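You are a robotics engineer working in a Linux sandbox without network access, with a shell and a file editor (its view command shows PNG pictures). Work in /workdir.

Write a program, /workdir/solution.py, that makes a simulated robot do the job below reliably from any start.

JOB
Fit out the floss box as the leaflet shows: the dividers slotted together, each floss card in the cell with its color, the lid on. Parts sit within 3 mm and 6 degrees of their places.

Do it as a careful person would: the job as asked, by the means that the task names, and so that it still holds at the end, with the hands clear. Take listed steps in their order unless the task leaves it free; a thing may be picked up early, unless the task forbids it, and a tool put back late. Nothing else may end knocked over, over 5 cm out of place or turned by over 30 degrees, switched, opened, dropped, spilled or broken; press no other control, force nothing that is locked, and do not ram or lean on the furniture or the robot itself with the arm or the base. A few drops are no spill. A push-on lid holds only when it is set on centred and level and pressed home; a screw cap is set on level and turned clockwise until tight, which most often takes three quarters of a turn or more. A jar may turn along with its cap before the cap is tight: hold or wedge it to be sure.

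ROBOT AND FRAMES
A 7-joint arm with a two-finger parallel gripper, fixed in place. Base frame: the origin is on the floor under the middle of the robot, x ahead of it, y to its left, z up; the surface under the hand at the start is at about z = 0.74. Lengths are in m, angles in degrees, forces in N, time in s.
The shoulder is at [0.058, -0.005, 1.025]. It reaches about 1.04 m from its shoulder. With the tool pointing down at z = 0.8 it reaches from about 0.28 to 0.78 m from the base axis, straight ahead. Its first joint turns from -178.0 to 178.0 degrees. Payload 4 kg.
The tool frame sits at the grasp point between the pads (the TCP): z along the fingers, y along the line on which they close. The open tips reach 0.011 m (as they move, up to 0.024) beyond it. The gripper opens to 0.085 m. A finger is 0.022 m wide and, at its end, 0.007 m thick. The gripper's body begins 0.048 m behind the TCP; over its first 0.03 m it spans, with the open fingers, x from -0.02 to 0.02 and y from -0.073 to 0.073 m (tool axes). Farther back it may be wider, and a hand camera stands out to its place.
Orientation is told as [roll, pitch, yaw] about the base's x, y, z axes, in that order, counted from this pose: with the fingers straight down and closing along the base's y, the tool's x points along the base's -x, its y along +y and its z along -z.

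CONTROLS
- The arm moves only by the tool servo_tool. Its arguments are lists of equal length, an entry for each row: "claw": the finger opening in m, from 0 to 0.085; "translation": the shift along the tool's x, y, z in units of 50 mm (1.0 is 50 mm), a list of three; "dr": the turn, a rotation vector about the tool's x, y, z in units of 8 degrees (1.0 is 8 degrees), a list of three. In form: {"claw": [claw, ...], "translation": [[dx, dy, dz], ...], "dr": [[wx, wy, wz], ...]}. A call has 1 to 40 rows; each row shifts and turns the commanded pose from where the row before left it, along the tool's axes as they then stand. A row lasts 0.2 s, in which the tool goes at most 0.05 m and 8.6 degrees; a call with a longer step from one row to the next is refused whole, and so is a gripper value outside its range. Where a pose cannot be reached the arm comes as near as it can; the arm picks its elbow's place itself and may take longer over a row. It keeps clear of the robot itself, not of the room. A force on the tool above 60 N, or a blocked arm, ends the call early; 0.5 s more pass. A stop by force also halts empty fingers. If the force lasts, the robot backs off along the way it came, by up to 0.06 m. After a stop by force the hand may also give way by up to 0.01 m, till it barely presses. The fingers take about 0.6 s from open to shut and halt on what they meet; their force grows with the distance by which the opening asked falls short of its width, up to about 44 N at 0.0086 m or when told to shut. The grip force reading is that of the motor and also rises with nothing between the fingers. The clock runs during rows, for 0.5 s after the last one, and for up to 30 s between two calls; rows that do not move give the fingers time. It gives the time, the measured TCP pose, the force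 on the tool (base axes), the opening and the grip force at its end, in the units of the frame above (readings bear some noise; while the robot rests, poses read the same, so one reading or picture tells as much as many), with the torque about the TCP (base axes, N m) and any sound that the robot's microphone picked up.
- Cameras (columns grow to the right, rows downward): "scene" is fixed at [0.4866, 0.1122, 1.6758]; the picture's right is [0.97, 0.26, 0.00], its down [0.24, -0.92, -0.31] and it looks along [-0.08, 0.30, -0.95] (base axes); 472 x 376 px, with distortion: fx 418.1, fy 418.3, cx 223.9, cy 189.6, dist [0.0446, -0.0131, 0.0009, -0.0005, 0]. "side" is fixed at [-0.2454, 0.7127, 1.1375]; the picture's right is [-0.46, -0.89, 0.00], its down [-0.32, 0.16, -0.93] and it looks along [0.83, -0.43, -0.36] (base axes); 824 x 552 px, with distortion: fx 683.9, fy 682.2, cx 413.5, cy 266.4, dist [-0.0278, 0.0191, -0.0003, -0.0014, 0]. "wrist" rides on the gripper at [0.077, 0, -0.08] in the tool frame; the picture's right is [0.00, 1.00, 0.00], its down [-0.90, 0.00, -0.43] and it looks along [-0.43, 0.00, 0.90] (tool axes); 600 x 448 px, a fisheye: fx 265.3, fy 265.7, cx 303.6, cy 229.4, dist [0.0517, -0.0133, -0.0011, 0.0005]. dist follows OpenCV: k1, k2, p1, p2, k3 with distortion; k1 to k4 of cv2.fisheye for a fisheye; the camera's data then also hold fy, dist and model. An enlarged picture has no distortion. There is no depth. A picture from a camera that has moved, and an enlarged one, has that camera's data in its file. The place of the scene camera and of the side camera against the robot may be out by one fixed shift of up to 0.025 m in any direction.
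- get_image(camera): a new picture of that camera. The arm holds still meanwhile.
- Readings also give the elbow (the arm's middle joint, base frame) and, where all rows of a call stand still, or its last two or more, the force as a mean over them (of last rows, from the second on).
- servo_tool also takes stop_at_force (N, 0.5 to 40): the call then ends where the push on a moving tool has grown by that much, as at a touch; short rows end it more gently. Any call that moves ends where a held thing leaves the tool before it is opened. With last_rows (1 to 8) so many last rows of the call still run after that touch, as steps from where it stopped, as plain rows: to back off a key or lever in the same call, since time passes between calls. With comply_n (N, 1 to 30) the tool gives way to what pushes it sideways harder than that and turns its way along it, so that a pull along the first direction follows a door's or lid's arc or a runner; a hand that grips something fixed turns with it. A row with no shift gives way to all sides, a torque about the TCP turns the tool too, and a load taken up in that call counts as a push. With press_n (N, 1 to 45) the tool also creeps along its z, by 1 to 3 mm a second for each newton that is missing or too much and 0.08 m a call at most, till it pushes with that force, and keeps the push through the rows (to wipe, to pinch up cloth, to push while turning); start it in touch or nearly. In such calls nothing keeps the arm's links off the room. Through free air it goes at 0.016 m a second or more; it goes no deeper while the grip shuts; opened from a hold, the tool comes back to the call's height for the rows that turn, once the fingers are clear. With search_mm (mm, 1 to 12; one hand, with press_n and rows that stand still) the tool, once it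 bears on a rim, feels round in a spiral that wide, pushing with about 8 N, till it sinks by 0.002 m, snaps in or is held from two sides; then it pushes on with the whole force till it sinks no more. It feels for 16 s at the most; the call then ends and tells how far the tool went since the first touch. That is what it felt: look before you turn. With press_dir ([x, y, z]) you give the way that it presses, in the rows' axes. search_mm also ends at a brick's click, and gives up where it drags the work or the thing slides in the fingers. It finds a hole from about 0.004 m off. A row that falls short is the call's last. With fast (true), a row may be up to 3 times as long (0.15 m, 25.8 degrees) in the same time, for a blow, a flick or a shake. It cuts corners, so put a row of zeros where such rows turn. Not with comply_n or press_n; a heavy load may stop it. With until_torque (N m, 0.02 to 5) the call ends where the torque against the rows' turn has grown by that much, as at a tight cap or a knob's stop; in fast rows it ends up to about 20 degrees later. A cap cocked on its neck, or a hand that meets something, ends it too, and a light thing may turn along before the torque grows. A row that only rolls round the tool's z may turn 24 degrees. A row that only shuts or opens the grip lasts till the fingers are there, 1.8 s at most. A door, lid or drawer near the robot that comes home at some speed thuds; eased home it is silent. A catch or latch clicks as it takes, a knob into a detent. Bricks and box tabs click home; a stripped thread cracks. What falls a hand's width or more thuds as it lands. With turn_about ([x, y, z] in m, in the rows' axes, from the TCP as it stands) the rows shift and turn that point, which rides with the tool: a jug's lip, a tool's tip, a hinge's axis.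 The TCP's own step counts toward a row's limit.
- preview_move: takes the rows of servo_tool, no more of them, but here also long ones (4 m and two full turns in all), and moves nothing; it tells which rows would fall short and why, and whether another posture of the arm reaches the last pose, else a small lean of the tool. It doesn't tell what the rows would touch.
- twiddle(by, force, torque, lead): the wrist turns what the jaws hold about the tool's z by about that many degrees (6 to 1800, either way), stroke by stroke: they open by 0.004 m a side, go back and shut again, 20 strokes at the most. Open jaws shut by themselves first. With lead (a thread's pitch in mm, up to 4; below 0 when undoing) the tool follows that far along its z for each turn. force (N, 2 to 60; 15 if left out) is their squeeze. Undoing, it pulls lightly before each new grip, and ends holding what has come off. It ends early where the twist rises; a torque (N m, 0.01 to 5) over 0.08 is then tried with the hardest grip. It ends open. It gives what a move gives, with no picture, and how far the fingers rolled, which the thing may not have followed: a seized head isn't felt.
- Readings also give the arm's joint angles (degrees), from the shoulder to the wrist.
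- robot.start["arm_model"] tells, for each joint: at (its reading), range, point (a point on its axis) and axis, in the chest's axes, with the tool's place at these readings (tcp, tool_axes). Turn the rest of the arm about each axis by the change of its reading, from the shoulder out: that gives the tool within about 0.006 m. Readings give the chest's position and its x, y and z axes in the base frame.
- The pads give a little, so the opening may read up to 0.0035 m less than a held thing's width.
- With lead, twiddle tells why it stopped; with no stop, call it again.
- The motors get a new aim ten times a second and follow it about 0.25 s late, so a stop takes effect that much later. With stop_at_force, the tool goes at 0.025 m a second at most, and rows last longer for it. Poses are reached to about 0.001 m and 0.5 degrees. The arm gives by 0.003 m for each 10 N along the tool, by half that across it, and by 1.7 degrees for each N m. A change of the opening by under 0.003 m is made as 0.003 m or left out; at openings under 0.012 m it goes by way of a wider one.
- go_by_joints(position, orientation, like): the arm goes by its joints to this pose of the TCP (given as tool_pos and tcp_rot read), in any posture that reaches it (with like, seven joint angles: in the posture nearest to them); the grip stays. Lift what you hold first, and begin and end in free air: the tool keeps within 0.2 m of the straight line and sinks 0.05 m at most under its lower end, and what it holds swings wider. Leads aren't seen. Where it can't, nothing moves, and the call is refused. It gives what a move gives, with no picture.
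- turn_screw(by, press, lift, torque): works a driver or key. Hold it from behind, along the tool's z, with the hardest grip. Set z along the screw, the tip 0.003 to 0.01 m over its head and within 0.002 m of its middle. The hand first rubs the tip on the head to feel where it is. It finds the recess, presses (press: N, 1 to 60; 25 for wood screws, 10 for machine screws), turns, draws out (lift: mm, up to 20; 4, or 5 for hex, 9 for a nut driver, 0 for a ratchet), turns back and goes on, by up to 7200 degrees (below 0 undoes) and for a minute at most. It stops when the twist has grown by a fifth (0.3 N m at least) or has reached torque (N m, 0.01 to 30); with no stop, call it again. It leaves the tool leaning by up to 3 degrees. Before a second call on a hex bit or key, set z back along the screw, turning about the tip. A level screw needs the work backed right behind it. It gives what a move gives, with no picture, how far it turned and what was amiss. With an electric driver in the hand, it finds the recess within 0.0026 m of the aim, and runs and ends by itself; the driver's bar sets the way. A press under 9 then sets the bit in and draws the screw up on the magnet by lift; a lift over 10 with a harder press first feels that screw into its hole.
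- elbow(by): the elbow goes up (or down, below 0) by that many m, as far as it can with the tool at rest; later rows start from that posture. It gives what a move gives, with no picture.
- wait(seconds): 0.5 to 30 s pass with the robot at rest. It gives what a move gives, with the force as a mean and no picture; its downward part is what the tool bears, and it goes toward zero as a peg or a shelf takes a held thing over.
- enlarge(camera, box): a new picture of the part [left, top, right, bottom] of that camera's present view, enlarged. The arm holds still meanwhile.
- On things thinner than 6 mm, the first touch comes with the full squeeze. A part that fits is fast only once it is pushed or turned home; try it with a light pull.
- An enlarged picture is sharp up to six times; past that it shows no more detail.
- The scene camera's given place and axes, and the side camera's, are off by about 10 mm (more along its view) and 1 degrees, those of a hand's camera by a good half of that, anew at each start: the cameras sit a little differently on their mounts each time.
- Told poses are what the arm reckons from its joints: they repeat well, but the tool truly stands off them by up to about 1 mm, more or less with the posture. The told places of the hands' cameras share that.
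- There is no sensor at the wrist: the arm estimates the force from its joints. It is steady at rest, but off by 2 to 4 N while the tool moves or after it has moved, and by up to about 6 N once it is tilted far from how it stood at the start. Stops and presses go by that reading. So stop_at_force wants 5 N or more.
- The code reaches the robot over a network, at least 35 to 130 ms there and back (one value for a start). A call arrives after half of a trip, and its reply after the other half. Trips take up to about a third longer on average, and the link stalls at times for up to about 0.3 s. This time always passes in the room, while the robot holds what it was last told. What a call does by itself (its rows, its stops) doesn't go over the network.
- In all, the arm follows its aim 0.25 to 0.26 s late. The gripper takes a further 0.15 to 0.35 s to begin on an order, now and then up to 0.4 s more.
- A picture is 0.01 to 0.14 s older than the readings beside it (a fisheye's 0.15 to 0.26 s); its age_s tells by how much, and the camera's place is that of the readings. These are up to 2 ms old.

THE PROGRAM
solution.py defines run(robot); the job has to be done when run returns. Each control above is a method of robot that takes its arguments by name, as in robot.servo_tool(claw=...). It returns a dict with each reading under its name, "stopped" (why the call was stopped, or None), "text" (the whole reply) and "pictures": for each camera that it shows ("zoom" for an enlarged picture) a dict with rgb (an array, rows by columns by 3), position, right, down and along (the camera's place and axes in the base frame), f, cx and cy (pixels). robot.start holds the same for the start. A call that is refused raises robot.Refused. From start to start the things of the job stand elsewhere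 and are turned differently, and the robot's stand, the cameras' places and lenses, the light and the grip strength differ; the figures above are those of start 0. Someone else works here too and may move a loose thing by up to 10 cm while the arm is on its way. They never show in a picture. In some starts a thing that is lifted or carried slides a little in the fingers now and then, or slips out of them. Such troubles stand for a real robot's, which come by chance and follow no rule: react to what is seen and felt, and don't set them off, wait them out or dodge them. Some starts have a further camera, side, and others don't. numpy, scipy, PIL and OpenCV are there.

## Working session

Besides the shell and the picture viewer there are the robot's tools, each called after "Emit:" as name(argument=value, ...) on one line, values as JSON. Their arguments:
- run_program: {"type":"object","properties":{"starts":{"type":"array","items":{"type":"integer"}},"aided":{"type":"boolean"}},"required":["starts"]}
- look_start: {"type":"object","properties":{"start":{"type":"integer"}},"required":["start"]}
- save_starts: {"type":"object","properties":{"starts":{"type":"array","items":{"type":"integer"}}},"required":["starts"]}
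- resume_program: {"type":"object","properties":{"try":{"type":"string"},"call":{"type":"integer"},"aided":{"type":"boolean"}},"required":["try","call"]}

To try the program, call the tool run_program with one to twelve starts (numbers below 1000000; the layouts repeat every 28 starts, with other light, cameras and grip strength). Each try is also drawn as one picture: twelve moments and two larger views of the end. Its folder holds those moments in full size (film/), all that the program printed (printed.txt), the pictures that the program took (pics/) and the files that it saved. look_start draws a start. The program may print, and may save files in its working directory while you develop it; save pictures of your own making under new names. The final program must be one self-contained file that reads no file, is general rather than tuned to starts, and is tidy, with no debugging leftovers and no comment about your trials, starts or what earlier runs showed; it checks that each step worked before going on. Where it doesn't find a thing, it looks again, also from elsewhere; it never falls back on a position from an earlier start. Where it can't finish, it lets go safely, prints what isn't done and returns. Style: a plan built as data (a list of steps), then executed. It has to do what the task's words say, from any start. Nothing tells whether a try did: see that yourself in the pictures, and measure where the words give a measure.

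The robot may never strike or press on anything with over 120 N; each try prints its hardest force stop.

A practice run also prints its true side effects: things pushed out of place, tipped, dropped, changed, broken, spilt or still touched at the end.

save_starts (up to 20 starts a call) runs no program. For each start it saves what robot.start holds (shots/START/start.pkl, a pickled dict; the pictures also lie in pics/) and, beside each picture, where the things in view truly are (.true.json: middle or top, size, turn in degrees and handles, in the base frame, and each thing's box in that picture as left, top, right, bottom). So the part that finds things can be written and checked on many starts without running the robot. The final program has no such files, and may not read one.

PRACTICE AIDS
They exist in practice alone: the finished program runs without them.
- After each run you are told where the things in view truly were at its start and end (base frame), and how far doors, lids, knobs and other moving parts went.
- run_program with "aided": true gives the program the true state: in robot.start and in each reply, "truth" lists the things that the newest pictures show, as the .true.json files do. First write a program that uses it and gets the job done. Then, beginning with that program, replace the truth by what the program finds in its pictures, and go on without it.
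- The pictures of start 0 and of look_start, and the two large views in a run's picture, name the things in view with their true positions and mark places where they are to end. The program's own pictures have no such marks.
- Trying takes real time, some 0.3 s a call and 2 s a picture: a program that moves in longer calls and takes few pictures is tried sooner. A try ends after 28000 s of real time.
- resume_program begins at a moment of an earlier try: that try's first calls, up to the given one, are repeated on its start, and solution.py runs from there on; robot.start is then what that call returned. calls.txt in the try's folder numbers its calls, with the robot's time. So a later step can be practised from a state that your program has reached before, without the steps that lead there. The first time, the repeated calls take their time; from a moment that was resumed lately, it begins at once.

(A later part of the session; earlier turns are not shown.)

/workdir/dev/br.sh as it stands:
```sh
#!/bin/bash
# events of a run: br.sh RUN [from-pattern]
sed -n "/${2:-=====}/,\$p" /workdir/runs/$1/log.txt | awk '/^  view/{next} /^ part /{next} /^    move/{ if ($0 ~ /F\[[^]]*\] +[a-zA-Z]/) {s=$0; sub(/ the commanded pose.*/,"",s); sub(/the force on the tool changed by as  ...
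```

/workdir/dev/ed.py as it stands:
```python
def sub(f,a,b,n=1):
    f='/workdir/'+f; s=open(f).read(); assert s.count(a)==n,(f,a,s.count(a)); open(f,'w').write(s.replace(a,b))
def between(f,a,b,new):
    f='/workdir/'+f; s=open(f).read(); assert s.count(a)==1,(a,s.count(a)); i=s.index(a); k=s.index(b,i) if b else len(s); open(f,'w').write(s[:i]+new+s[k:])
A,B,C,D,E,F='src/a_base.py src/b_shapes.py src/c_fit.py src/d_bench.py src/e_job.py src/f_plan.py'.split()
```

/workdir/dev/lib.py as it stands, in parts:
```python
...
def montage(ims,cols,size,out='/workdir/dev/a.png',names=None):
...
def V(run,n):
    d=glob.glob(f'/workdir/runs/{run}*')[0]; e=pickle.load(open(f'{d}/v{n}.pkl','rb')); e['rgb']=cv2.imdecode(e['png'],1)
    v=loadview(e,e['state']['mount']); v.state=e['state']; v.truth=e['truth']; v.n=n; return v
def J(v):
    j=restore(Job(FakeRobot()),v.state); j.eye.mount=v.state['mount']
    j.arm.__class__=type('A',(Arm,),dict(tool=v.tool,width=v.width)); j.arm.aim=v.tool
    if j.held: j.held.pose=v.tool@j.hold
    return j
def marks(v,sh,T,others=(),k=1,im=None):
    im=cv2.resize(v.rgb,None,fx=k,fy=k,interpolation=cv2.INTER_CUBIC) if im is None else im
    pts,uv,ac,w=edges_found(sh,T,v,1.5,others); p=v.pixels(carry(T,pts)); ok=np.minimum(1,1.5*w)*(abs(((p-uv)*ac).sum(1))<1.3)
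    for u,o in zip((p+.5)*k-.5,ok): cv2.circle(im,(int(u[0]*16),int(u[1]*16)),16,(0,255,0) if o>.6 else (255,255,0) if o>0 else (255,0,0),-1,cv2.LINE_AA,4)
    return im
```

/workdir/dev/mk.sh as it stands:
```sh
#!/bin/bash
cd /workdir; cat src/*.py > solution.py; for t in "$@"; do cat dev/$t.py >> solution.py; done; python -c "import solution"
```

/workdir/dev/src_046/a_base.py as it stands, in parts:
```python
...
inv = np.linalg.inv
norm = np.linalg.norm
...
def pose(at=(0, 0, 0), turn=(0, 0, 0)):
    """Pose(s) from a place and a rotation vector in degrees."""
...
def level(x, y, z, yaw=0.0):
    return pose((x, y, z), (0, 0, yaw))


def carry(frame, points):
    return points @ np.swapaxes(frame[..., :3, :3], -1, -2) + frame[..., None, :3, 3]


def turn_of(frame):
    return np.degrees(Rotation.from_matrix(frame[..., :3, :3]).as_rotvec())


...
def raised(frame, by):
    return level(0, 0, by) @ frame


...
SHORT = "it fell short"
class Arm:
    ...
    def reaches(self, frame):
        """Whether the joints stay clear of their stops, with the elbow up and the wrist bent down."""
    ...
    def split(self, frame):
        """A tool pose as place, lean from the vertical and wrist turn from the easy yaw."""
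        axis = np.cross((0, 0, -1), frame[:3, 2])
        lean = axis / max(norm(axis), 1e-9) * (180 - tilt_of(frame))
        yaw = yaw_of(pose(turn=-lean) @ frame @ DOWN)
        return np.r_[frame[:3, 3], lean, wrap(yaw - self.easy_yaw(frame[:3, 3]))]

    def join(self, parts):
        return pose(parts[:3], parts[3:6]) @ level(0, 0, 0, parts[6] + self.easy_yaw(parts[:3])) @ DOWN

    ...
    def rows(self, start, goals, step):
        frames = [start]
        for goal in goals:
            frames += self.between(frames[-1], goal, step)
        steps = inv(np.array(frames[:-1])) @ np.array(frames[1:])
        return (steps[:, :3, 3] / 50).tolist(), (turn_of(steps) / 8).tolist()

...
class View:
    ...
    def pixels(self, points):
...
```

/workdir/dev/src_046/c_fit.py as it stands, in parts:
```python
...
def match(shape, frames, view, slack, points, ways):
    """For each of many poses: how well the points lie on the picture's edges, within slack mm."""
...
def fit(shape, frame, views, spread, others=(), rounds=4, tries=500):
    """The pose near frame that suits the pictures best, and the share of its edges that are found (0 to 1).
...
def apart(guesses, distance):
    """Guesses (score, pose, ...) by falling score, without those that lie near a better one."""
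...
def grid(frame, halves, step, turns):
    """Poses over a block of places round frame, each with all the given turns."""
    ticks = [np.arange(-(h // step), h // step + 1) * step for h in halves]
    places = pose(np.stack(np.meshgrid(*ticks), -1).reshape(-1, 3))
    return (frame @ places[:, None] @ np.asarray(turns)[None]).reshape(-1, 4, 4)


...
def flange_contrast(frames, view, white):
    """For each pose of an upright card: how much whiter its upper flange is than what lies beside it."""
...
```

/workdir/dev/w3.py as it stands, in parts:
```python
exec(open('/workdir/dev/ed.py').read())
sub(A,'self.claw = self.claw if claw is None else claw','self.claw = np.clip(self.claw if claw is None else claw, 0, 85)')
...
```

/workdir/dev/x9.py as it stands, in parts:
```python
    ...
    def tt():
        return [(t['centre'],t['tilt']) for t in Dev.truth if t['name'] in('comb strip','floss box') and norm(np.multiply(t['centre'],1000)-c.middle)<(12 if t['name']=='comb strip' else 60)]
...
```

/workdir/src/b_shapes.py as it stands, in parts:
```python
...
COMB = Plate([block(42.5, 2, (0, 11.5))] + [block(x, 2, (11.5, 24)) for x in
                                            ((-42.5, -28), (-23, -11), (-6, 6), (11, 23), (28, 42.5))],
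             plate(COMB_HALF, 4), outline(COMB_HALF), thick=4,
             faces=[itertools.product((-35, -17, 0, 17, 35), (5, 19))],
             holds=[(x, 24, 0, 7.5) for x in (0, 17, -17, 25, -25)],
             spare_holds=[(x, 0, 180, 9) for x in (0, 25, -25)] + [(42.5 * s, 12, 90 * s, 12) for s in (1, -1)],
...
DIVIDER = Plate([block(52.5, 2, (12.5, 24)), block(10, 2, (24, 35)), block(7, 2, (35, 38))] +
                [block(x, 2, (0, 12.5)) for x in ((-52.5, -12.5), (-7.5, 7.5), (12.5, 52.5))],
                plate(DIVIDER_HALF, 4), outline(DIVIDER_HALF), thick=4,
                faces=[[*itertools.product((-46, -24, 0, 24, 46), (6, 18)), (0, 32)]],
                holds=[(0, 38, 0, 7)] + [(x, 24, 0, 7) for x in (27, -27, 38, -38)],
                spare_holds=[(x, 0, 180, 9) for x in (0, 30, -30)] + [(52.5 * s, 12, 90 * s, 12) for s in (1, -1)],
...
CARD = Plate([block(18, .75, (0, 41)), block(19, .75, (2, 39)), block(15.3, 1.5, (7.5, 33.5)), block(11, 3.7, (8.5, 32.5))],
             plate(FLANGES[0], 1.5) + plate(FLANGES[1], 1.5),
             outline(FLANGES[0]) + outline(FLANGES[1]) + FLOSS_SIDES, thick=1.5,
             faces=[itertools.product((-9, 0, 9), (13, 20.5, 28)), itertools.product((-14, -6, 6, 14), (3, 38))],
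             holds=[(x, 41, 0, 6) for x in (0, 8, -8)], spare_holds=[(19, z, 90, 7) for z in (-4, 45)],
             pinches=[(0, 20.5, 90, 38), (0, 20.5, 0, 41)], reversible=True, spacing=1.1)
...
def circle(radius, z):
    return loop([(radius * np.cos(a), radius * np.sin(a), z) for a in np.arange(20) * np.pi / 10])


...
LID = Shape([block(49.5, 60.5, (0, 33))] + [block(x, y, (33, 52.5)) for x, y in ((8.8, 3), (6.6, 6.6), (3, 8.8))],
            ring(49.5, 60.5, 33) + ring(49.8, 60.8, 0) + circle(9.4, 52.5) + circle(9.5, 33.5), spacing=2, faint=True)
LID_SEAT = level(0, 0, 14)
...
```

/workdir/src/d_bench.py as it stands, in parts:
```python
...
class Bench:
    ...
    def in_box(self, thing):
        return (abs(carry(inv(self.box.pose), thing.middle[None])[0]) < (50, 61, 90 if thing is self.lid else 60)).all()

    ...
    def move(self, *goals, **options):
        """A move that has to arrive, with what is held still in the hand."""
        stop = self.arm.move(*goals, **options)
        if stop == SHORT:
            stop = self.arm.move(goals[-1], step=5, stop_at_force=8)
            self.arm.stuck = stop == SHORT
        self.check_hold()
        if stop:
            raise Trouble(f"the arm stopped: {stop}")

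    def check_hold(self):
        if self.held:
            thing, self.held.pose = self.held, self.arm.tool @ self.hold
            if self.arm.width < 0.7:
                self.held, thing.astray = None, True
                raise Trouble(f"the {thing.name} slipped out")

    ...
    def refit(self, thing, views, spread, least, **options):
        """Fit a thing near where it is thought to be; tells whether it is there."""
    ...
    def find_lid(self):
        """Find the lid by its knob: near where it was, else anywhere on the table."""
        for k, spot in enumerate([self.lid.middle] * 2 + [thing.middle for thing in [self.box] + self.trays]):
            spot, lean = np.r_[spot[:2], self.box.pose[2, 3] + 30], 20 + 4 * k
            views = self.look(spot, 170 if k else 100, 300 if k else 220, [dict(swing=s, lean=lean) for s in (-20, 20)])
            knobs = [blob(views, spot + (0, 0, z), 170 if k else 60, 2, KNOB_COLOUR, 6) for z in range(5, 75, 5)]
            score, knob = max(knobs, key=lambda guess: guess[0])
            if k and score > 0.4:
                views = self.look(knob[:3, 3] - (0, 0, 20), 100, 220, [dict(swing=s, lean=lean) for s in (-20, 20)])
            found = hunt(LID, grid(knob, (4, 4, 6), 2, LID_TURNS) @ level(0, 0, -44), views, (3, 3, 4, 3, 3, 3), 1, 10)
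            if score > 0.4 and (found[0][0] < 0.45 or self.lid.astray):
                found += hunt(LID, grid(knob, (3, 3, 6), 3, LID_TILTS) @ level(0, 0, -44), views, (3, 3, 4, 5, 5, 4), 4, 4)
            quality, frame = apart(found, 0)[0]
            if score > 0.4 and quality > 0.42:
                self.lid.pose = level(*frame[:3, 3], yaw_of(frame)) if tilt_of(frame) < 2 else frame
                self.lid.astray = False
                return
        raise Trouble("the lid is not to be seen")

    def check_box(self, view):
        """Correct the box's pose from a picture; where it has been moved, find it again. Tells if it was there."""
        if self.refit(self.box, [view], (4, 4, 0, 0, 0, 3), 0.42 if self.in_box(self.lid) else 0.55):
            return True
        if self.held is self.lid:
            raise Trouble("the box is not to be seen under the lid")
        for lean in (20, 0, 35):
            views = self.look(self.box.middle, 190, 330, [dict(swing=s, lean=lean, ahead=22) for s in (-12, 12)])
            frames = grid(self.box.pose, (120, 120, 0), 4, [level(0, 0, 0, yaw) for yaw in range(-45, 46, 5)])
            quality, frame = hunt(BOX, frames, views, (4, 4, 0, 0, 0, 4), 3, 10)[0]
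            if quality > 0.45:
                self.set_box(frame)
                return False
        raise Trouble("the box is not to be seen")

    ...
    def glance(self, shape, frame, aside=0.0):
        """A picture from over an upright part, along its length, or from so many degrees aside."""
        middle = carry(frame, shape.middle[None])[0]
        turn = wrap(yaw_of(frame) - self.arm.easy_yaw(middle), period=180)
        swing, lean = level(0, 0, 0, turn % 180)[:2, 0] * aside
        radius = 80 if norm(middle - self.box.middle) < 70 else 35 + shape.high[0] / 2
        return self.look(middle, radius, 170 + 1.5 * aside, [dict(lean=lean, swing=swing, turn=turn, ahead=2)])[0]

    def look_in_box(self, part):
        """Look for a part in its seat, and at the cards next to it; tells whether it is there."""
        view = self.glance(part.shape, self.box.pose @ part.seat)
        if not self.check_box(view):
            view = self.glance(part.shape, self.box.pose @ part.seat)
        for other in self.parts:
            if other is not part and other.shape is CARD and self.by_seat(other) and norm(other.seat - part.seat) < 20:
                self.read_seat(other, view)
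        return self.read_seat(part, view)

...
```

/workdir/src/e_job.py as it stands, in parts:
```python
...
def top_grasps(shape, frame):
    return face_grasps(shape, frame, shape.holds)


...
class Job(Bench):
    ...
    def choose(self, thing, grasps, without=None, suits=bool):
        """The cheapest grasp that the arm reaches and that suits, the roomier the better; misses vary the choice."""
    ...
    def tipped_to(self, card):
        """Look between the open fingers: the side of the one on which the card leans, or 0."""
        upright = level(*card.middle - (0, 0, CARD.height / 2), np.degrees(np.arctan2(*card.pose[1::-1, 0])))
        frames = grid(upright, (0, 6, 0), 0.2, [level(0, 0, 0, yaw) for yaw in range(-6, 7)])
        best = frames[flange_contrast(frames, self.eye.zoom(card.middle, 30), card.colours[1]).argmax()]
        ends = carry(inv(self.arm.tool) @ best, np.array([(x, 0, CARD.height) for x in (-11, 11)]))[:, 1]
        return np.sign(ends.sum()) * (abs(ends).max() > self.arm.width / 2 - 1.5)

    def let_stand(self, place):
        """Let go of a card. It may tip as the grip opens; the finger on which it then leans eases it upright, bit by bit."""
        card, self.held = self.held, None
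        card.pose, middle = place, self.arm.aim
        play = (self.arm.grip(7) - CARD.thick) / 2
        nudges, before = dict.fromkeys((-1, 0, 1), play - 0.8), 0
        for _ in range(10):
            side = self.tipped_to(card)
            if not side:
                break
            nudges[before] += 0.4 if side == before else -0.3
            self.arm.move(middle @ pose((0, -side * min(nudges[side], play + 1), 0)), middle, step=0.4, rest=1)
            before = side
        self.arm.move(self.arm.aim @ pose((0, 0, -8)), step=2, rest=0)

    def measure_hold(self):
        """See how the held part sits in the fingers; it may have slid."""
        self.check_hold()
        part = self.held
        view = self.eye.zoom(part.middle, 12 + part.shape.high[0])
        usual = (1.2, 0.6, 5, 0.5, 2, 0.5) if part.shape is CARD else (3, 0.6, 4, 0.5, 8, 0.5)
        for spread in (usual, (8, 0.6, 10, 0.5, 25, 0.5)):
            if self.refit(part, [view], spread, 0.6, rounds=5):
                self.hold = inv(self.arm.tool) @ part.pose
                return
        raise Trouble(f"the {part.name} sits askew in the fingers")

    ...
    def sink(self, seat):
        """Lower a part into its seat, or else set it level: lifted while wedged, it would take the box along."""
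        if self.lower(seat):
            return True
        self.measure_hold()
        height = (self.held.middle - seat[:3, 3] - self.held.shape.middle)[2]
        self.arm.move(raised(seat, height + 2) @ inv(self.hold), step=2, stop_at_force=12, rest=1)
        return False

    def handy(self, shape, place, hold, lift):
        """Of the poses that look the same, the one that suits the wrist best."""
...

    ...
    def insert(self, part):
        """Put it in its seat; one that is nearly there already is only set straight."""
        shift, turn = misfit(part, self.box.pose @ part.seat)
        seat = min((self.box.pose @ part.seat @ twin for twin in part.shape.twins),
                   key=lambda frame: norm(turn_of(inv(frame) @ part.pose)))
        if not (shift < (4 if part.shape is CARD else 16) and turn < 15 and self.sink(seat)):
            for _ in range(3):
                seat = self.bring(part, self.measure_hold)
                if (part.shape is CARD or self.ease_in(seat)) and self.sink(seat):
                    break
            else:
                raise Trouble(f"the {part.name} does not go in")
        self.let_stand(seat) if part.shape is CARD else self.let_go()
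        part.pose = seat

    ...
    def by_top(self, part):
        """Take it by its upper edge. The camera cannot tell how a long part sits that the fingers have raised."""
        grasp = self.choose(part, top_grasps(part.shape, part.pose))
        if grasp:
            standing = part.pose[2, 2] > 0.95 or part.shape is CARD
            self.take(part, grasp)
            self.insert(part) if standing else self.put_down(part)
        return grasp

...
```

```bash
cd /workdir; cat > dev/tips.py <<'E'
import sys,re,glob
for d in sorted(glob.glob(f'/workdir/runs/{sys.argv[1]}*')):
    seq=[];name=None;out=[];free=0
    for l in open(d+'/log.txt'):
        m=re.match(r'  tipped (\w+) card (.)(\d)/[\d.]+/(\w+|\?)',l)
        if m: name=m[1]; seq.append((m[2] if m[3]=='1' else 'o')+(str(min(int(m[4]),180-int(m[4]))) if m[4]!='?' else '?')); continue
        m=re.match(r'  read (\w+) card v\d+ (\w+) q\S+ (\[.*?\]) \[ *(\S+).*tt(\d+)',l)
        if seq and (m and m[1]==name or l.startswith(' take')):
            t=f'{abs(float(m[4])):.0f}' if m else '?'
            if len(seq)==1 and t=='0': free+=1
            else: out.append(f"{name[:3]}:{''.join(seq)}>{t}")
            seq=[]
    print(d[-11:],'free',free,*out)
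E
python dev/tips.py 047
cat > dev/w8.py <<'E'
exec(open('/workdir/dev/lib.py').read())
vs=[V('047_start14',n) for n in (149,150)]; j=J(vs[0]); S=j.box.pose@LID_SEAT
for dz in (0,-6.5,4):
    f,q=fit(LID,raised(S,dz),vs,(3,3,4,3,3,3)); print(dz,(inv(S)@f)[:3,3],turn_of(inv(S)@f),q)
montage([marks(vs[0],LID,S),marks(vs[0],LID,raised(S,-6.5))],2,600)
E
python dev/w8.py; grep -h "^ lid" runs/04[457]*/log.txt | awk '{print}' | grep -E " 7(5[4-9]|6)[0-9.]+ *\]" | cut -c1-50
```

```text
047_start11 free 8 ora:-4+5-4-4+4+4-4+3-4-3>7 ora:+4+4+4+5o5>10 blu:o?>? pin:-3+3-3+3-3o3>12 pur:+4+4+5+2o5>? gre:-5+5o0>0 bla:+3-3-3+3-4+3-4+4o0>0
047_start14 free 9 gre:o3>4 red:-3+3-4+4-4-2o1>0 blu:o?>?
047_start19 free 0
047_start20 free 8 gre:-3o3>8 ora:-3o3>9 yel:-5-5-6-5-5-6-4o0>0 blu:o?>? pin:+4+4-3+5-4+4+4+3o3>2 bla:o3>6 bla:+3-4-4-5o1>0
0 [ 0.05 -0.32  0.61] [-0.06  0.58  0.11] 0.6831011176109314
-6.5 [ 0.89 -2.69 -4.82] [-3.02 -1.25  0.05] 0.6673772931098938
4 [ 0.04 -0.32  0.6 ] [-0.1  -0.76  0.01] 0.6632296442985535
 lid [414.1 441.3 763.3] y148.8 t0.0 0.72100120782
 lid [502.9 434.7 763.9] y51.8 t0.0 0.748477697372
 lid [503.  433.2 763.5] y51.7 t0.0 0.667686045169
 lid [535.6 326.2 762.9] y110.2 t0.0 0.64237105846
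 lid [607.2 408.4 763.1] y155.6 t0.0 0.59919089078
 lid [574.4 375.  756.2] y134.9 t0.0 0.72265720367
 lid [574.3 376.1 763.2] y135.0 t0.0 0.66202837228
 lid [449.  380.2 763.2] y26.5 t0.0 0.726212322711
```

```bash
cd /workdir; cat > dev/w9.py <<'E'
exec(open('/workdir/dev/lib.py').read())
import re
ims=[];names=[]
for d in sorted(glob.glob('/workdir/runs/047_*')):
    run=d.split('/')[-1]; rows={}
    for nm,r,q,t,n in re.findall(r'tipped (\w+ card) (.\d)/([\d.]+)/(\w+) w\S+ v(\d+)',open(d+'/log.txt').read()):
        v=V(run,int(n)); j=J(v); card=[p for p in j.parts if p.name==nm][0]
        upright = level(*card.middle - (0, 0, CARD.height / 2), np.degrees(np.arctan2(*card.pose[1::-1, 0])))
        frames = grid(upright, (0, 6, 0), 0.2, [level(0, 0, 0, yaw) for yaw in range(-6, 7)])
        best = frames[flange_contrast(frames, v, card.colours[1]).argmax()]
        ends = carry(inv(v.tool) @ best, np.array([(x, 0, CARD.height) for x in (-11, 11)]))[:, 1]
        t=min(int(t),180-int(t)); e=ends[abs(ends).argmax()]
        rows.setdefault('free' if t<2 else 'lean',[]).append(f'{e:+.1f}/{v.width/2-.75:.1f}'+('!' if (t>=2)==(r[1]=='0') else ''))
        if t>=2 and r[1]=='0':
            im=v.rgb.copy()
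            for u in v.pixels(carry(best,np.array([(x,0,41.) for x in range(-15,16,5)]))): cv2.circle(im,tuple(np.int32(u)),2,(255,0,0),-1)
            ims.append(im[50:550,175:425]); names.append(f'{run[-2:]} {n} t{t}')
    for k,r in rows.items(): print(run,k,*r[:26])
cv2.imwrite('dev/a.png',np.hstack(ims[:7])[:,:,::-1]); print(names)
E
python dev/w9.py
```

```text
047_start11 free +0.6/2.3 +0.5/2.6 +0.5/2.3 -0.3/2.3 +1.0/2.3 +1.1/2.3 +0.6/2.3 +0.5/3.1 +0.4/2.3 +0.5/2.3
047_start11 lean -2.3/2.6 +3.0/2.6 -2.3/2.6 -2.3/2.6 +3.0/2.6 +3.0/2.6 -2.3/2.6 +2.9/2.6 -2.4/2.6 -2.1/2.6 +2.6/2.3 +2.6/2.3 +2.6/2.3 +2.5/2.3 +1.5/2.3! -1.9/2.3 +2.6/2.3 -2.0/2.3 +2.6/2.3 -1.9/2.3 -0.6/2.3! +2.6/2.3 +2.8/2.3 +2.6/2.3 +3.6/2.3 -1.1/2.3!
047_start14 free -0.5/2.8 -0.5/3.1 -0.2/2.6 +0.1/3.1 -0.5/2.2 -0.7/2.6 -0.2/3.1 -0.2/3.3 +0.2/3.1 -0.2/3.1
047_start14 lean +0.4/2.8! -2.1/2.2 +2.3/2.2 -1.9/2.2 +2.2/2.2 -2.0/2.2 -2.0/2.2
047_start20 free -0.3/2.2 -0.9/2.2 -0.3/2.2 -0.5/2.2 +1.0/2.2 +1.6/2.9 -0.2/3.2 -0.1/2.2
047_start20 lean -2.3/2.2 +1.2/2.2! +1.1/2.2! -2.4/2.2 +0.9/2.2! -2.2/2.2 -2.2/2.2 -2.0/2.2 -2.3/2.2 -2.3/2.2 -2.2/2.2 -2.2/2.2 -1.7/3.2! +1.8/2.2 +1.9/2.2 -2.3/2.2 +1.6/2.2 -2.4/2.2 +1.9/2.2 +1.9/2.2 +1.8/2.2 +0.4/2.2! +0.6/2.2! +1.8/2.2 -2.4/2.2 -2.4/2.2
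['11 99 t5', '11 135 t3', '11 142 t5', '14 59 t3', '20 60 t3', '20 68 t2', '20 75 t3', '20 114 t2', '20 128 t3', '20 142 t3']
```

View /workdir/dev/a.png

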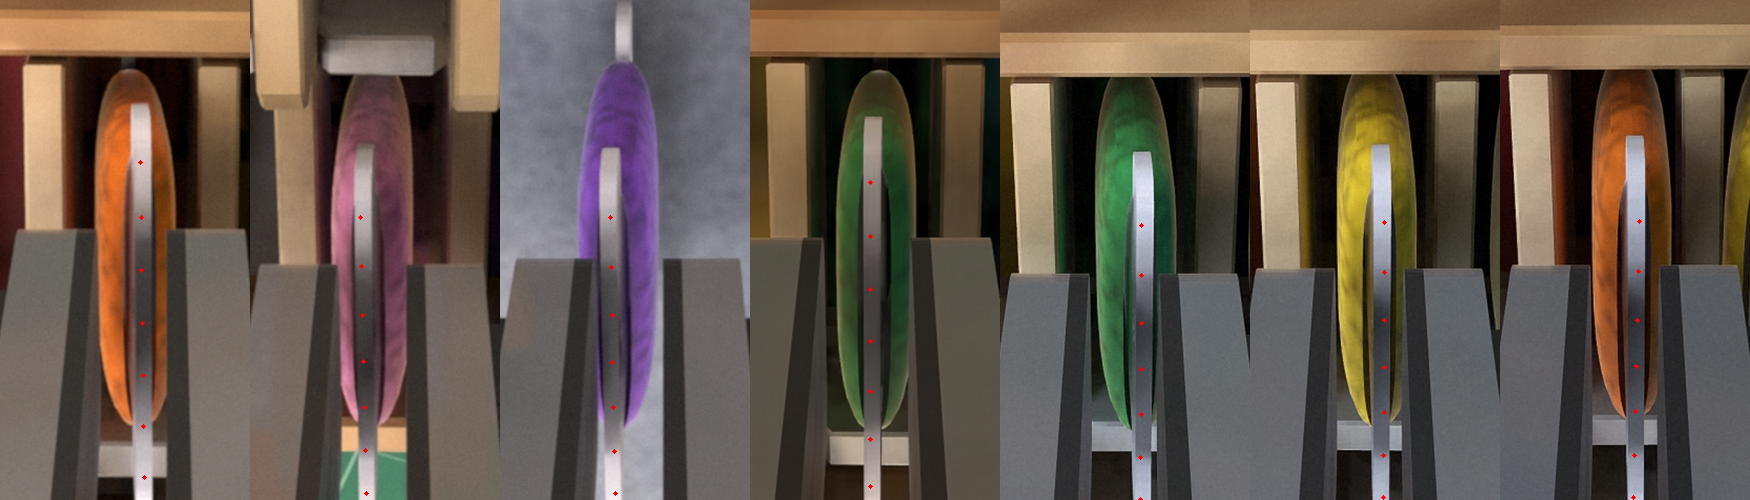

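```bash
cd /workdir; python - <<'E'
exec(open('dev/ed.py').read())
between(E,'    def let_stand(self, place):','    def measure_hold','''    def let_stand(self, place):
        """Let go of a card. It may rock and tip; the finger on which it then leans eases it upright, bit by bit."""
        card, self.held = self.held, None
        card.pose, middle = place, self.arm.aim
        self.arm.move(claw=8, rest=8)
        play = (self.arm.width - CARD.thick) / 2
        nudges, before = dict.fromkeys((-1, 0, 1), play - 0.6), 0
        for _ in range(14):
            side = self.tipped_to(card)
            if not side:
                break
            nudges[before] += 0.5 if side == before else -0.2
            self.arm.move(middle @ pose((0, -side * min(nudges[side], play + 1), 0)), middle, step=0.4, rest=8)
            before = side
        self.arm.move(self.arm.aim @ pose((0, 0, -8)), step=2, rest=0)

''')
sub(E,'self.arm.width / 2 - 1.5)','self.arm.width / 2 - 1.75)')
sub(E,'step=2, stop_at_force=12, rest=1)\n                self.check_hold()','step=2, stop_at_force=12 if thing.shape in (COMB, DIVIDER) else 7, rest=1)\n                self.check_hold()')
sub(E,'''        grasp = self.choose(part, top_grasps(part.shape, part.pose))
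        if grasp:
            standing''','''        def reaches_seat(grasp):
            seat = self.handy(part.shape, self.box.pose @ part.seat, grasp.hold, 45)
            return self.arm.reaches(raised(seat, 45) @ inv(grasp.hold))

        grasps = functools.partial(top_grasps, part.shape, part.pose)
        grasp = self.choose(part, grasps())
        if grasp and not reaches_seat(grasp):
            grasp = self.choose(part, grasps(), suits=reaches_seat) or grasp
        if grasp:
            standing''')
sub(D,'''        if stop == SHORT:
            stop = self.arm.move(goals[-1], step=5, stop_at_force=8)
            self.arm.stuck = stop == SHORT
''','''        if stop == SHORT:
            for goal in goals[np.argmin([norm((goal - self.arm.tool)[:3, 3]) for goal in goals]):]:
                if stop in (None, SHORT):
                    stop = self.arm.move(goal, step=5, stop_at_force=8)
            self.arm.stuck = stop == SHORT
            if self.arm.stuck and norm(self.arm.tool - goals[-1]) < 5:
                stop = None
''')
sub(D,'''        if self.refit(self.box, [view], (4, 4, 0, 0, 0, 3), 0.42 if self.in_box(self.lid) else 0.55):''','''        cards = sum(part.shape is CARD and self.in_box(part) for part in self.parts)
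        if self.refit(self.box, [view], (4, 4, 0, 0, 0, 3), 0.54 - 0.012 * cards):''')
sub(D,'''        view = self.glance(part.shape, self.box.pose @ part.seat)
        if not self.check_box(view):
            view = self.glance(part.shape, self.box.pose @ part.seat)
''','''        for _ in range(3):
            view = self.glance(part.shape, self.box.pose @ part.seat)
            if self.check_box(view):
                break
''')
sub(D,'''            if score > 0.4 and (found[0][0] < 0.45 or self.lid.astray):''','''            frame, quality = fit(LID, self.lid.pose, views, (2, 2, 2, 2, 2, 2))
            found = apart(found + [(quality + 0.06, frame)] * (quality > 0.5), 0)
            if score > 0.4 and (found[0][0] < 0.45 or self.lid.astray):''')
E
sed -i 's/^hook(Job,.measure_lid./hook(Job,"ease_in",lambda j,r,s:r or say(" EASE failed"))\nhook(Job,"sink",lambda j,r,s:r or say(" SINK failed"))\n&/' dev/tail.py
cat > dev/ev.sh <<'E'
#!/bin/bash
# short events of runs with a prefix
for d in /workdir/runs/$1*; do echo "== $(basename $d)"; /workdir/dev/br.sh $(basename $d) | grep -vE "^===|^ (felt|box|lid )|tipped|^ search|^ take .*cost|TILT|lid hold|stopped in row [0-9]+: touch|UNWIND" | cut -c1-${3:-130} | head -${2:-14}; done; python /workdir/dev/tips.py $1
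E
chmod +x dev/ev.sh; dev/mk.sh tail
```

```text
(no output)
```

Emit:
run_program(starts=[19,23,24,26,27,11], aided=true)

```text
start 19: the program ran to its end; ended at 7135 s after 3554 calls; force stops 0; side effects: none; picture: runs/052_start19/film.png
truly, at the start (base frame, m): floss box middle [0.424, 0.409, 0.758], turned -50.0 degrees; comb strip middle [0.584, 0.18, 0.762], turned 45.0 degrees; comb strip middle [0.613, 0.15, 0.762], turned 45.0 degrees; tab divider middle [0.464, 0.3, 0.769], turned -45.0 degrees; tab divider middle [0.493, 0.27, 0.769], turned -45.0 degrees; tab divider middle [0.523, 0.241, 0.769], turned -45.0 degrees; tab divider middle [0.553, 0.211, 0.769], turned -45.0 degrees; floss card middle [0.302, 0.639, 0.77], turned -45.0 degrees; floss card middle [0.202, 0.604, 0.77], turned -45.0 degrees; floss card middle [0.367, 0.574, 0.77], turned -45.0 degrees; floss card middle [0.237, 0.704, 0.77], turned -45.0 degrees; floss card middle [0.267, 0.539, 0.77], turned -45.0 degrees; floss card middle [0.234, 0.572, 0.77], turned -45.0 degrees; floss card middle [0.334, 0.606, 0.77], turned -45.0 degrees; floss card middle [0.299, 0.507, 0.77], turned -45.0 degrees; floss card middle [0.269, 0.671, 0.77], turned -45.0 degrees
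truly, at the end (base frame, m): floss box middle [0.385, 0.32, 0.761], turned -57.0 degrees; comb strip middle [0.393, 0.326, 0.765], turned 123.0 degrees; comb strip middle [0.376, 0.315, 0.764], turned 123.0 degrees; tab divider middle [0.37, 0.342, 0.77], turned -57.0 degrees; tab divider middle [0.38, 0.328, 0.771], turned -56.0 degrees; tab divider middle [0.389, 0.314, 0.772], turned -58.0 degrees; tab divider middle [0.398, 0.299, 0.773], turned -58.0 degrees; floss card middle [0.393, 0.365, 0.771], turned 123.0 degrees; floss card middle [0.4, 0.354, 0.772], turned -58.0 degrees; floss card middle [0.575, 0.302, 0.771], turned 120.0 degrees; floss card middle [0.423, 0.322, 0.775], turned 124.0 degrees; floss card middle [0.683, 0.217, 0.762], turned -88.0 degrees; floss card middle [0.337, 0.332, 0.77], turned -57.0 degrees; floss card middle [0.346, 0.319, 0.77], turned -58.0 degrees; floss card middle [0.355, 0.304, 0.772], turned -55.0 degrees; floss card middle [0.364, 0.292, 0.772], turned -58.0 degrees
Stopped at 'second row of cards': the teal card does not go in. Not done: second row of cards, lid

start 23: the program ran to its end; ended at 1142 s after 630 calls; force stops 0; side effects: none; picture: runs/052_start23/film.png
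truly, at the start (base frame, m): floss box middle [0.524, 0.494, 0.758], turned 44.0 degrees; comb strip middle [0.666, 0.184, 0.762], turned 45.0 degrees; comb strip middle [0.696, 0.154, 0.762], turned 45.0 degrees; tab divider middle [0.546, 0.305, 0.769], turned -45.0 degrees; tab divider middle [0.576, 0.275, 0.769], turned -45.0 degrees; tab divider middle [0.605, 0.245, 0.769], turned -45.0 degrees; tab divider middle [0.635, 0.215, 0.769], turned -45.0 degrees; floss card middle [0.372, 0.639, 0.77], turned -45.0 degrees; floss card middle [0.273, 0.604, 0.77], turned -45.0 degrees; floss card middle [0.437, 0.574, 0.77], turned -45.0 degrees; floss card middle [0.307, 0.704, 0.77], turned -45.0 degrees; floss card middle [0.338, 0.539, 0.77], turned -45.0 degrees; floss card middle [0.305, 0.572, 0.77], turned -45.0 degrees; floss card middle [0.405, 0.606, 0.77], turned -45.0 degrees; floss card middle [0.37, 0.507, 0.77], turned -45.0 degrees; floss card middle [0.34, 0.671, 0.77], turned -45.0 degrees
truly, at the end (base frame, m): floss box middle [0.525, 0.494, 0.758], turned 44.0 degrees; comb strip middle [0.519, 0.501, 0.76], turned 44.0 degrees; comb strip middle [0.532, 0.486, 0.76], turned 44.0 degrees; tab divider middle [0.544, 0.511, 0.767], turned 44.0 degrees; tab divider middle [0.532, 0.499, 0.767], turned 44.0 degrees; tab divider middle [0.52, 0.487, 0.767], turned 43.0 degrees; tab divider middle [0.507, 0.476, 0.767], turned 44.0 degrees; floss card middle [0.48, 0.492, 0.769], turned 44.0 degrees; floss card middle [0.491, 0.506, 0.769], turned 45.0 degrees; floss card middle [0.503, 0.518, 0.769], turned 44.0 degrees; floss card middle [0.515, 0.528, 0.769], turned 44.0 degrees; floss card middle [0.528, 0.54, 0.769], turned -136.0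 degrees; floss card middle [0.524, 0.446, 0.769], turned -135.0 degrees; floss card middle [0.535, 0.458, 0.769], turned -135.0 degrees; floss card middle [0.548, 0.47, 0.769], turned -135.0 degrees; floss card middle [0.56, 0.482, 0.769], turned -136.0 degrees
The floss box is fitted out and closed.

start 24: the program ran to its end; ended at 1155 s after 625 calls; force stops 0; side effects: none; picture: runs/052_start24/film.png
truly, at the start (base frame, m): floss box middle [0.536, 0.43, 0.758], turned -35.0 degrees; comb strip middle [0.69, 0.145, 0.762], turned 45.0 degrees; comb strip middle [0.719, 0.115, 0.762], turned 45.0 degrees; tab divider middle [0.57, 0.265, 0.769], turned -45.0 degrees; tab divider middle [0.599, 0.235, 0.769], turned -45.0 degrees; tab divider middle [0.629, 0.205, 0.769], turned -45.0 degrees; tab divider middle [0.659, 0.176, 0.769], turned -45.0 degrees; floss card middle [0.408, 0.604, 0.77], turned -45.0 degrees; floss card middle [0.308, 0.569, 0.77], turned -45.0 degrees; floss card middle [0.473, 0.538, 0.77], turned -45.0 degrees; floss card middle [0.343, 0.669, 0.77], turned -45.0 degrees; floss card middle [0.373, 0.504, 0.77], turned -45.0 degrees; floss card middle [0.34, 0.536, 0.77], turned -45.0 degrees; floss card middle [0.44, 0.571, 0.77], turned -45.0 degrees; floss card middle [0.406, 0.471, 0.77], turned -45.0 degrees; floss card middle [0.375, 0.636, 0.77], turned -45.0 degrees
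truly, at the end (base frame, m): floss box middle [0.538, 0.431, 0.758], turned -34.0 degrees; comb strip middle [0.544, 0.439, 0.76], turned -34.0 degrees; comb strip middle [0.533, 0.422, 0.76], turned -34.0 degrees; tab divider middle [0.517, 0.445, 0.767], turned -34.0 degrees; tab divider middle [0.531, 0.435, 0.767], turned -34.0 degrees; tab divider middle [0.545, 0.426, 0.767], turned -34.0 degrees; tab divider middle [0.559, 0.416, 0.767], turned -34.0 degrees; floss card middle [0.529, 0.477, 0.769], turned -34.0 degrees; floss card middle [0.542, 0.467, 0.769], turned -34.0 degrees; floss card middle [0.557, 0.458, 0.769], turned -34.0 degrees; floss card middle [0.57, 0.448, 0.769], turned -34.0 degrees; floss card middle [0.585, 0.439, 0.769], turned -34.0 degrees; floss card middle [0.492, 0.423, 0.769], turned -34.0 degrees; floss card middle [0.506, 0.414, 0.769], turned -34.0 degrees; floss card middle [0.52, 0.404, 0.769], turned -34.0 degrees; floss card middle [0.534, 0.394, 0.769], turned -34.0 degrees
The floss box is fitted out and closed.

start 26: the program ran to its end; ended at 11098 s after 5927 calls; force stops 0; side effects: none; picture: runs/052_start26/film.png
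truly, at the start (base frame, m): floss box middle [0.528, 0.371, 0.758], turned -37.0 degrees; comb strip middle [0.69, 0.145, 0.762], turned 45.0 degrees; comb strip middle [0.719, 0.115, 0.762], turned 45.0 degrees; tab divider middle [0.57, 0.265, 0.769], turned -45.0 degrees; tab divider middle [0.599, 0.235, 0.769], turned -45.0 degrees; tab divider middle [0.629, 0.205, 0.769], turned -45.0 degrees; tab divider middle [0.659, 0.176, 0.769], turned -45.0 degrees; floss card middle [0.408, 0.604, 0.77], turned -45.0 degrees; floss card middle [0.308, 0.569, 0.77], turned -45.0 degrees; floss card middle [0.473, 0.538, 0.77], turned -45.0 degrees; floss card middle [0.343, 0.669, 0.77], turned -45.0 degrees; floss card middle [0.373, 0.504, 0.77], turned -45.0 degrees; floss card middle [0.34, 0.536, 0.77], turned -45.0 degrees; floss card middle [0.44, 0.571, 0.77], turned -45.0 degrees; floss card middle [0.406, 0.471, 0.77], turned -45.0 degrees; floss card middle [0.375, 0.636, 0.77], turned -45.0 degrees
truly, at the end (base frame, m): floss box middle [0.513, 0.357, 0.758], turned -38.0 degrees; comb strip middle [0.518, 0.365, 0.76], turned -38.0 degrees; comb strip middle [0.506, 0.35, 0.76], turned -38.0 degrees; tab divider middle [0.492, 0.373, 0.767], turned -39.0 degrees; tab divider middle [0.506, 0.362, 0.767], turned -37.0 degrees; tab divider middle [0.519, 0.352, 0.767], turned -40.0 degrees; tab divider middle [0.532, 0.342, 0.767], turned -38.0 degrees; floss card middle [0.507, 0.405, 0.769], turned 142.0 degrees; floss card middle [0.676, 0.292, 0.754], turned -76.0 degrees; floss card middle [0.535, 0.382, 0.769], turned 140.0 degrees; floss card middle [0.547, 0.373, 0.769], turned -38.0 degrees; floss card middle [0.689, 0.258, 0.755],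 turned -67.0 degrees; floss card middle [0.466, 0.352, 0.769], turned -38.0 degrees; floss card middle [0.482, 0.342, 0.769], turned -37.0 degrees; floss card middle [0.492, 0.333, 0.769], turned 141.0 degrees; floss card middle [0.729, 0.212, 0.77], turned 108.0 degrees
Stopped at 'second row of cards': there is no room to take the orange card. Not done: second row of cards, lid

start 27: the program ran to its end; ended at 836 s after 546 calls; force stops 0; side effects: none; picture: runs/052_start27/film.png
truly, at the start (base frame, m): floss box middle [0.4, 0.414, 0.758], turned -45.0 degrees; comb strip middle [0.555, 0.136, 0.762], turned 45.0 degrees; comb strip middle [0.585, 0.107, 0.762], turned 45.0 degrees; tab divider middle [0.434, 0.256, 0.769], turned -45.0 degrees; tab divider middle [0.464, 0.226, 0.769], turned -45.0 degrees; tab divider middle [0.494, 0.197, 0.769], turned -45.0 degrees; tab divider middle [0.523, 0.167, 0.769], turned -45.0 degrees; floss card middle [0.266, 0.604, 0.77], turned -45.0 degrees; floss card middle [0.167, 0.569, 0.77], turned -45.0 degrees; floss card middle [0.331, 0.538, 0.77], turned -45.0 degrees; floss card middle [0.201, 0.669, 0.77], turned -45.0 degrees; floss card middle [0.232, 0.504, 0.77], turned -45.0 degrees; floss card middle [0.199, 0.536, 0.77], turned -45.0 degrees; floss card middle [0.299, 0.571, 0.77], turned -45.0 degrees; floss card middle [0.264, 0.471, 0.77], turned -45.0 degrees; floss card middle [0.234, 0.636, 0.77], turned -45.0 degrees
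truly, at the end (base frame, m): floss box middle [0.398, 0.414, 0.758], turned -44.0 degrees; comb strip middle [0.405, 0.421, 0.76], turned 136.0 degrees; comb strip middle [0.391, 0.407, 0.76], turned 136.0 degrees; tab divider middle [0.379, 0.432, 0.767], turned -44.0 degrees; tab divider middle [0.392, 0.42, 0.767], turned -44.0 degrees; tab divider middle [0.404, 0.408, 0.767], turned -44.0 degrees; tab divider middle [0.416, 0.397, 0.767], turned -44.0 degrees; floss card middle [0.396, 0.461, 0.769], turned -44.0 degrees; floss card middle [0.408, 0.449, 0.769], turned -44.0 degrees; floss card middle [0.421, 0.437, 0.769], turned -44.0 degrees; floss card middle [0.433, 0.425, 0.769], turned -44.0 degrees; floss card middle [0.445, 0.413, 0.769], turned -45.0 degrees; floss card middle [0.351, 0.415, 0.769], turned -44.0 degrees; floss card middle [0.363, 0.403, 0.769], turned -44.0 degrees; floss card middle [0.375, 0.391, 0.769], turned -44.0 degrees; floss card middle [0.386, 0.379, 0.769], turned -44.0 degrees
The floss box is fitted out and closed.

start 11: the program ran to its end; ended at 735 s after 470 calls; force stops 0; side effects: none; picture: runs/052_start11/film.png
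truly, at the start (base frame, m): floss box middle [0.607, 0.409, 0.758], turned -25.0 degrees; comb strip middle [0.725, 0.109, 0.762], turned 45.0 degrees; comb strip middle [0.755, 0.08, 0.762], turned 45.0 degrees; tab divider middle [0.605, 0.229, 0.769], turned -45.0 degrees; tab divider middle [0.635, 0.2, 0.769], turned -45.0 degrees; tab divider middle [0.664, 0.17, 0.769], turned -45.0 degrees; tab divider middle [0.694, 0.14, 0.769], turned -45.0 degrees; floss card middle [0.443, 0.568, 0.77], turned -45.0 degrees; floss card middle [0.343, 0.534, 0.77], turned -45.0 degrees; floss card middle [0.508, 0.503, 0.77], turned -45.0 degrees; floss card middle [0.378, 0.633, 0.77], turned -45.0 degrees; floss card middle [0.408, 0.468, 0.77], turned -45.0 degrees; floss card middle [0.376, 0.501, 0.77], turned -45.0 degrees; floss card middle [0.476, 0.536, 0.77], turned -45.0 degrees; floss card middle [0.441, 0.436, 0.77], turned -45.0 degrees; floss card middle [0.41, 0.601, 0.77], turned -45.0 degrees
truly, at the end (base frame, m): floss box middle [0.606, 0.409, 0.758], turned -25.0 degrees; comb strip middle [0.61, 0.417, 0.76], turned -25.0 degrees; comb strip middle [0.602, 0.399, 0.76], turned -25.0 degrees; tab divider middle [0.583, 0.419, 0.767], turned -25.0 degrees; tab divider middle [0.599, 0.412, 0.767], turned -25.0 degrees; tab divider middle [0.614, 0.405, 0.767], turned -24.0 degrees; tab divider middle [0.63, 0.398, 0.767], turned -25.0 degrees; floss card middle [0.589, 0.453, 0.769], turned -25.0 degrees; floss card middle [0.604, 0.446, 0.769], turned -24.0 degrees; floss card middle [0.619, 0.439, 0.769], turned -24.0 degrees; floss card middle [0.635, 0.432, 0.769], turned -24.0 degrees; floss card middle [0.65, 0.423, 0.769], turned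 156.0 degrees; floss card middle [0.561, 0.393, 0.769], turned -25.0 degrees; floss card middle [0.577, 0.386, 0.769], turned -25.0 degrees; floss card middle [0.593, 0.379, 0.769], turned -24.0 degrees; floss card middle [0.608, 0.372, 0.769], turned -24.0 degrees
The floss box is fitted out and closed.
```

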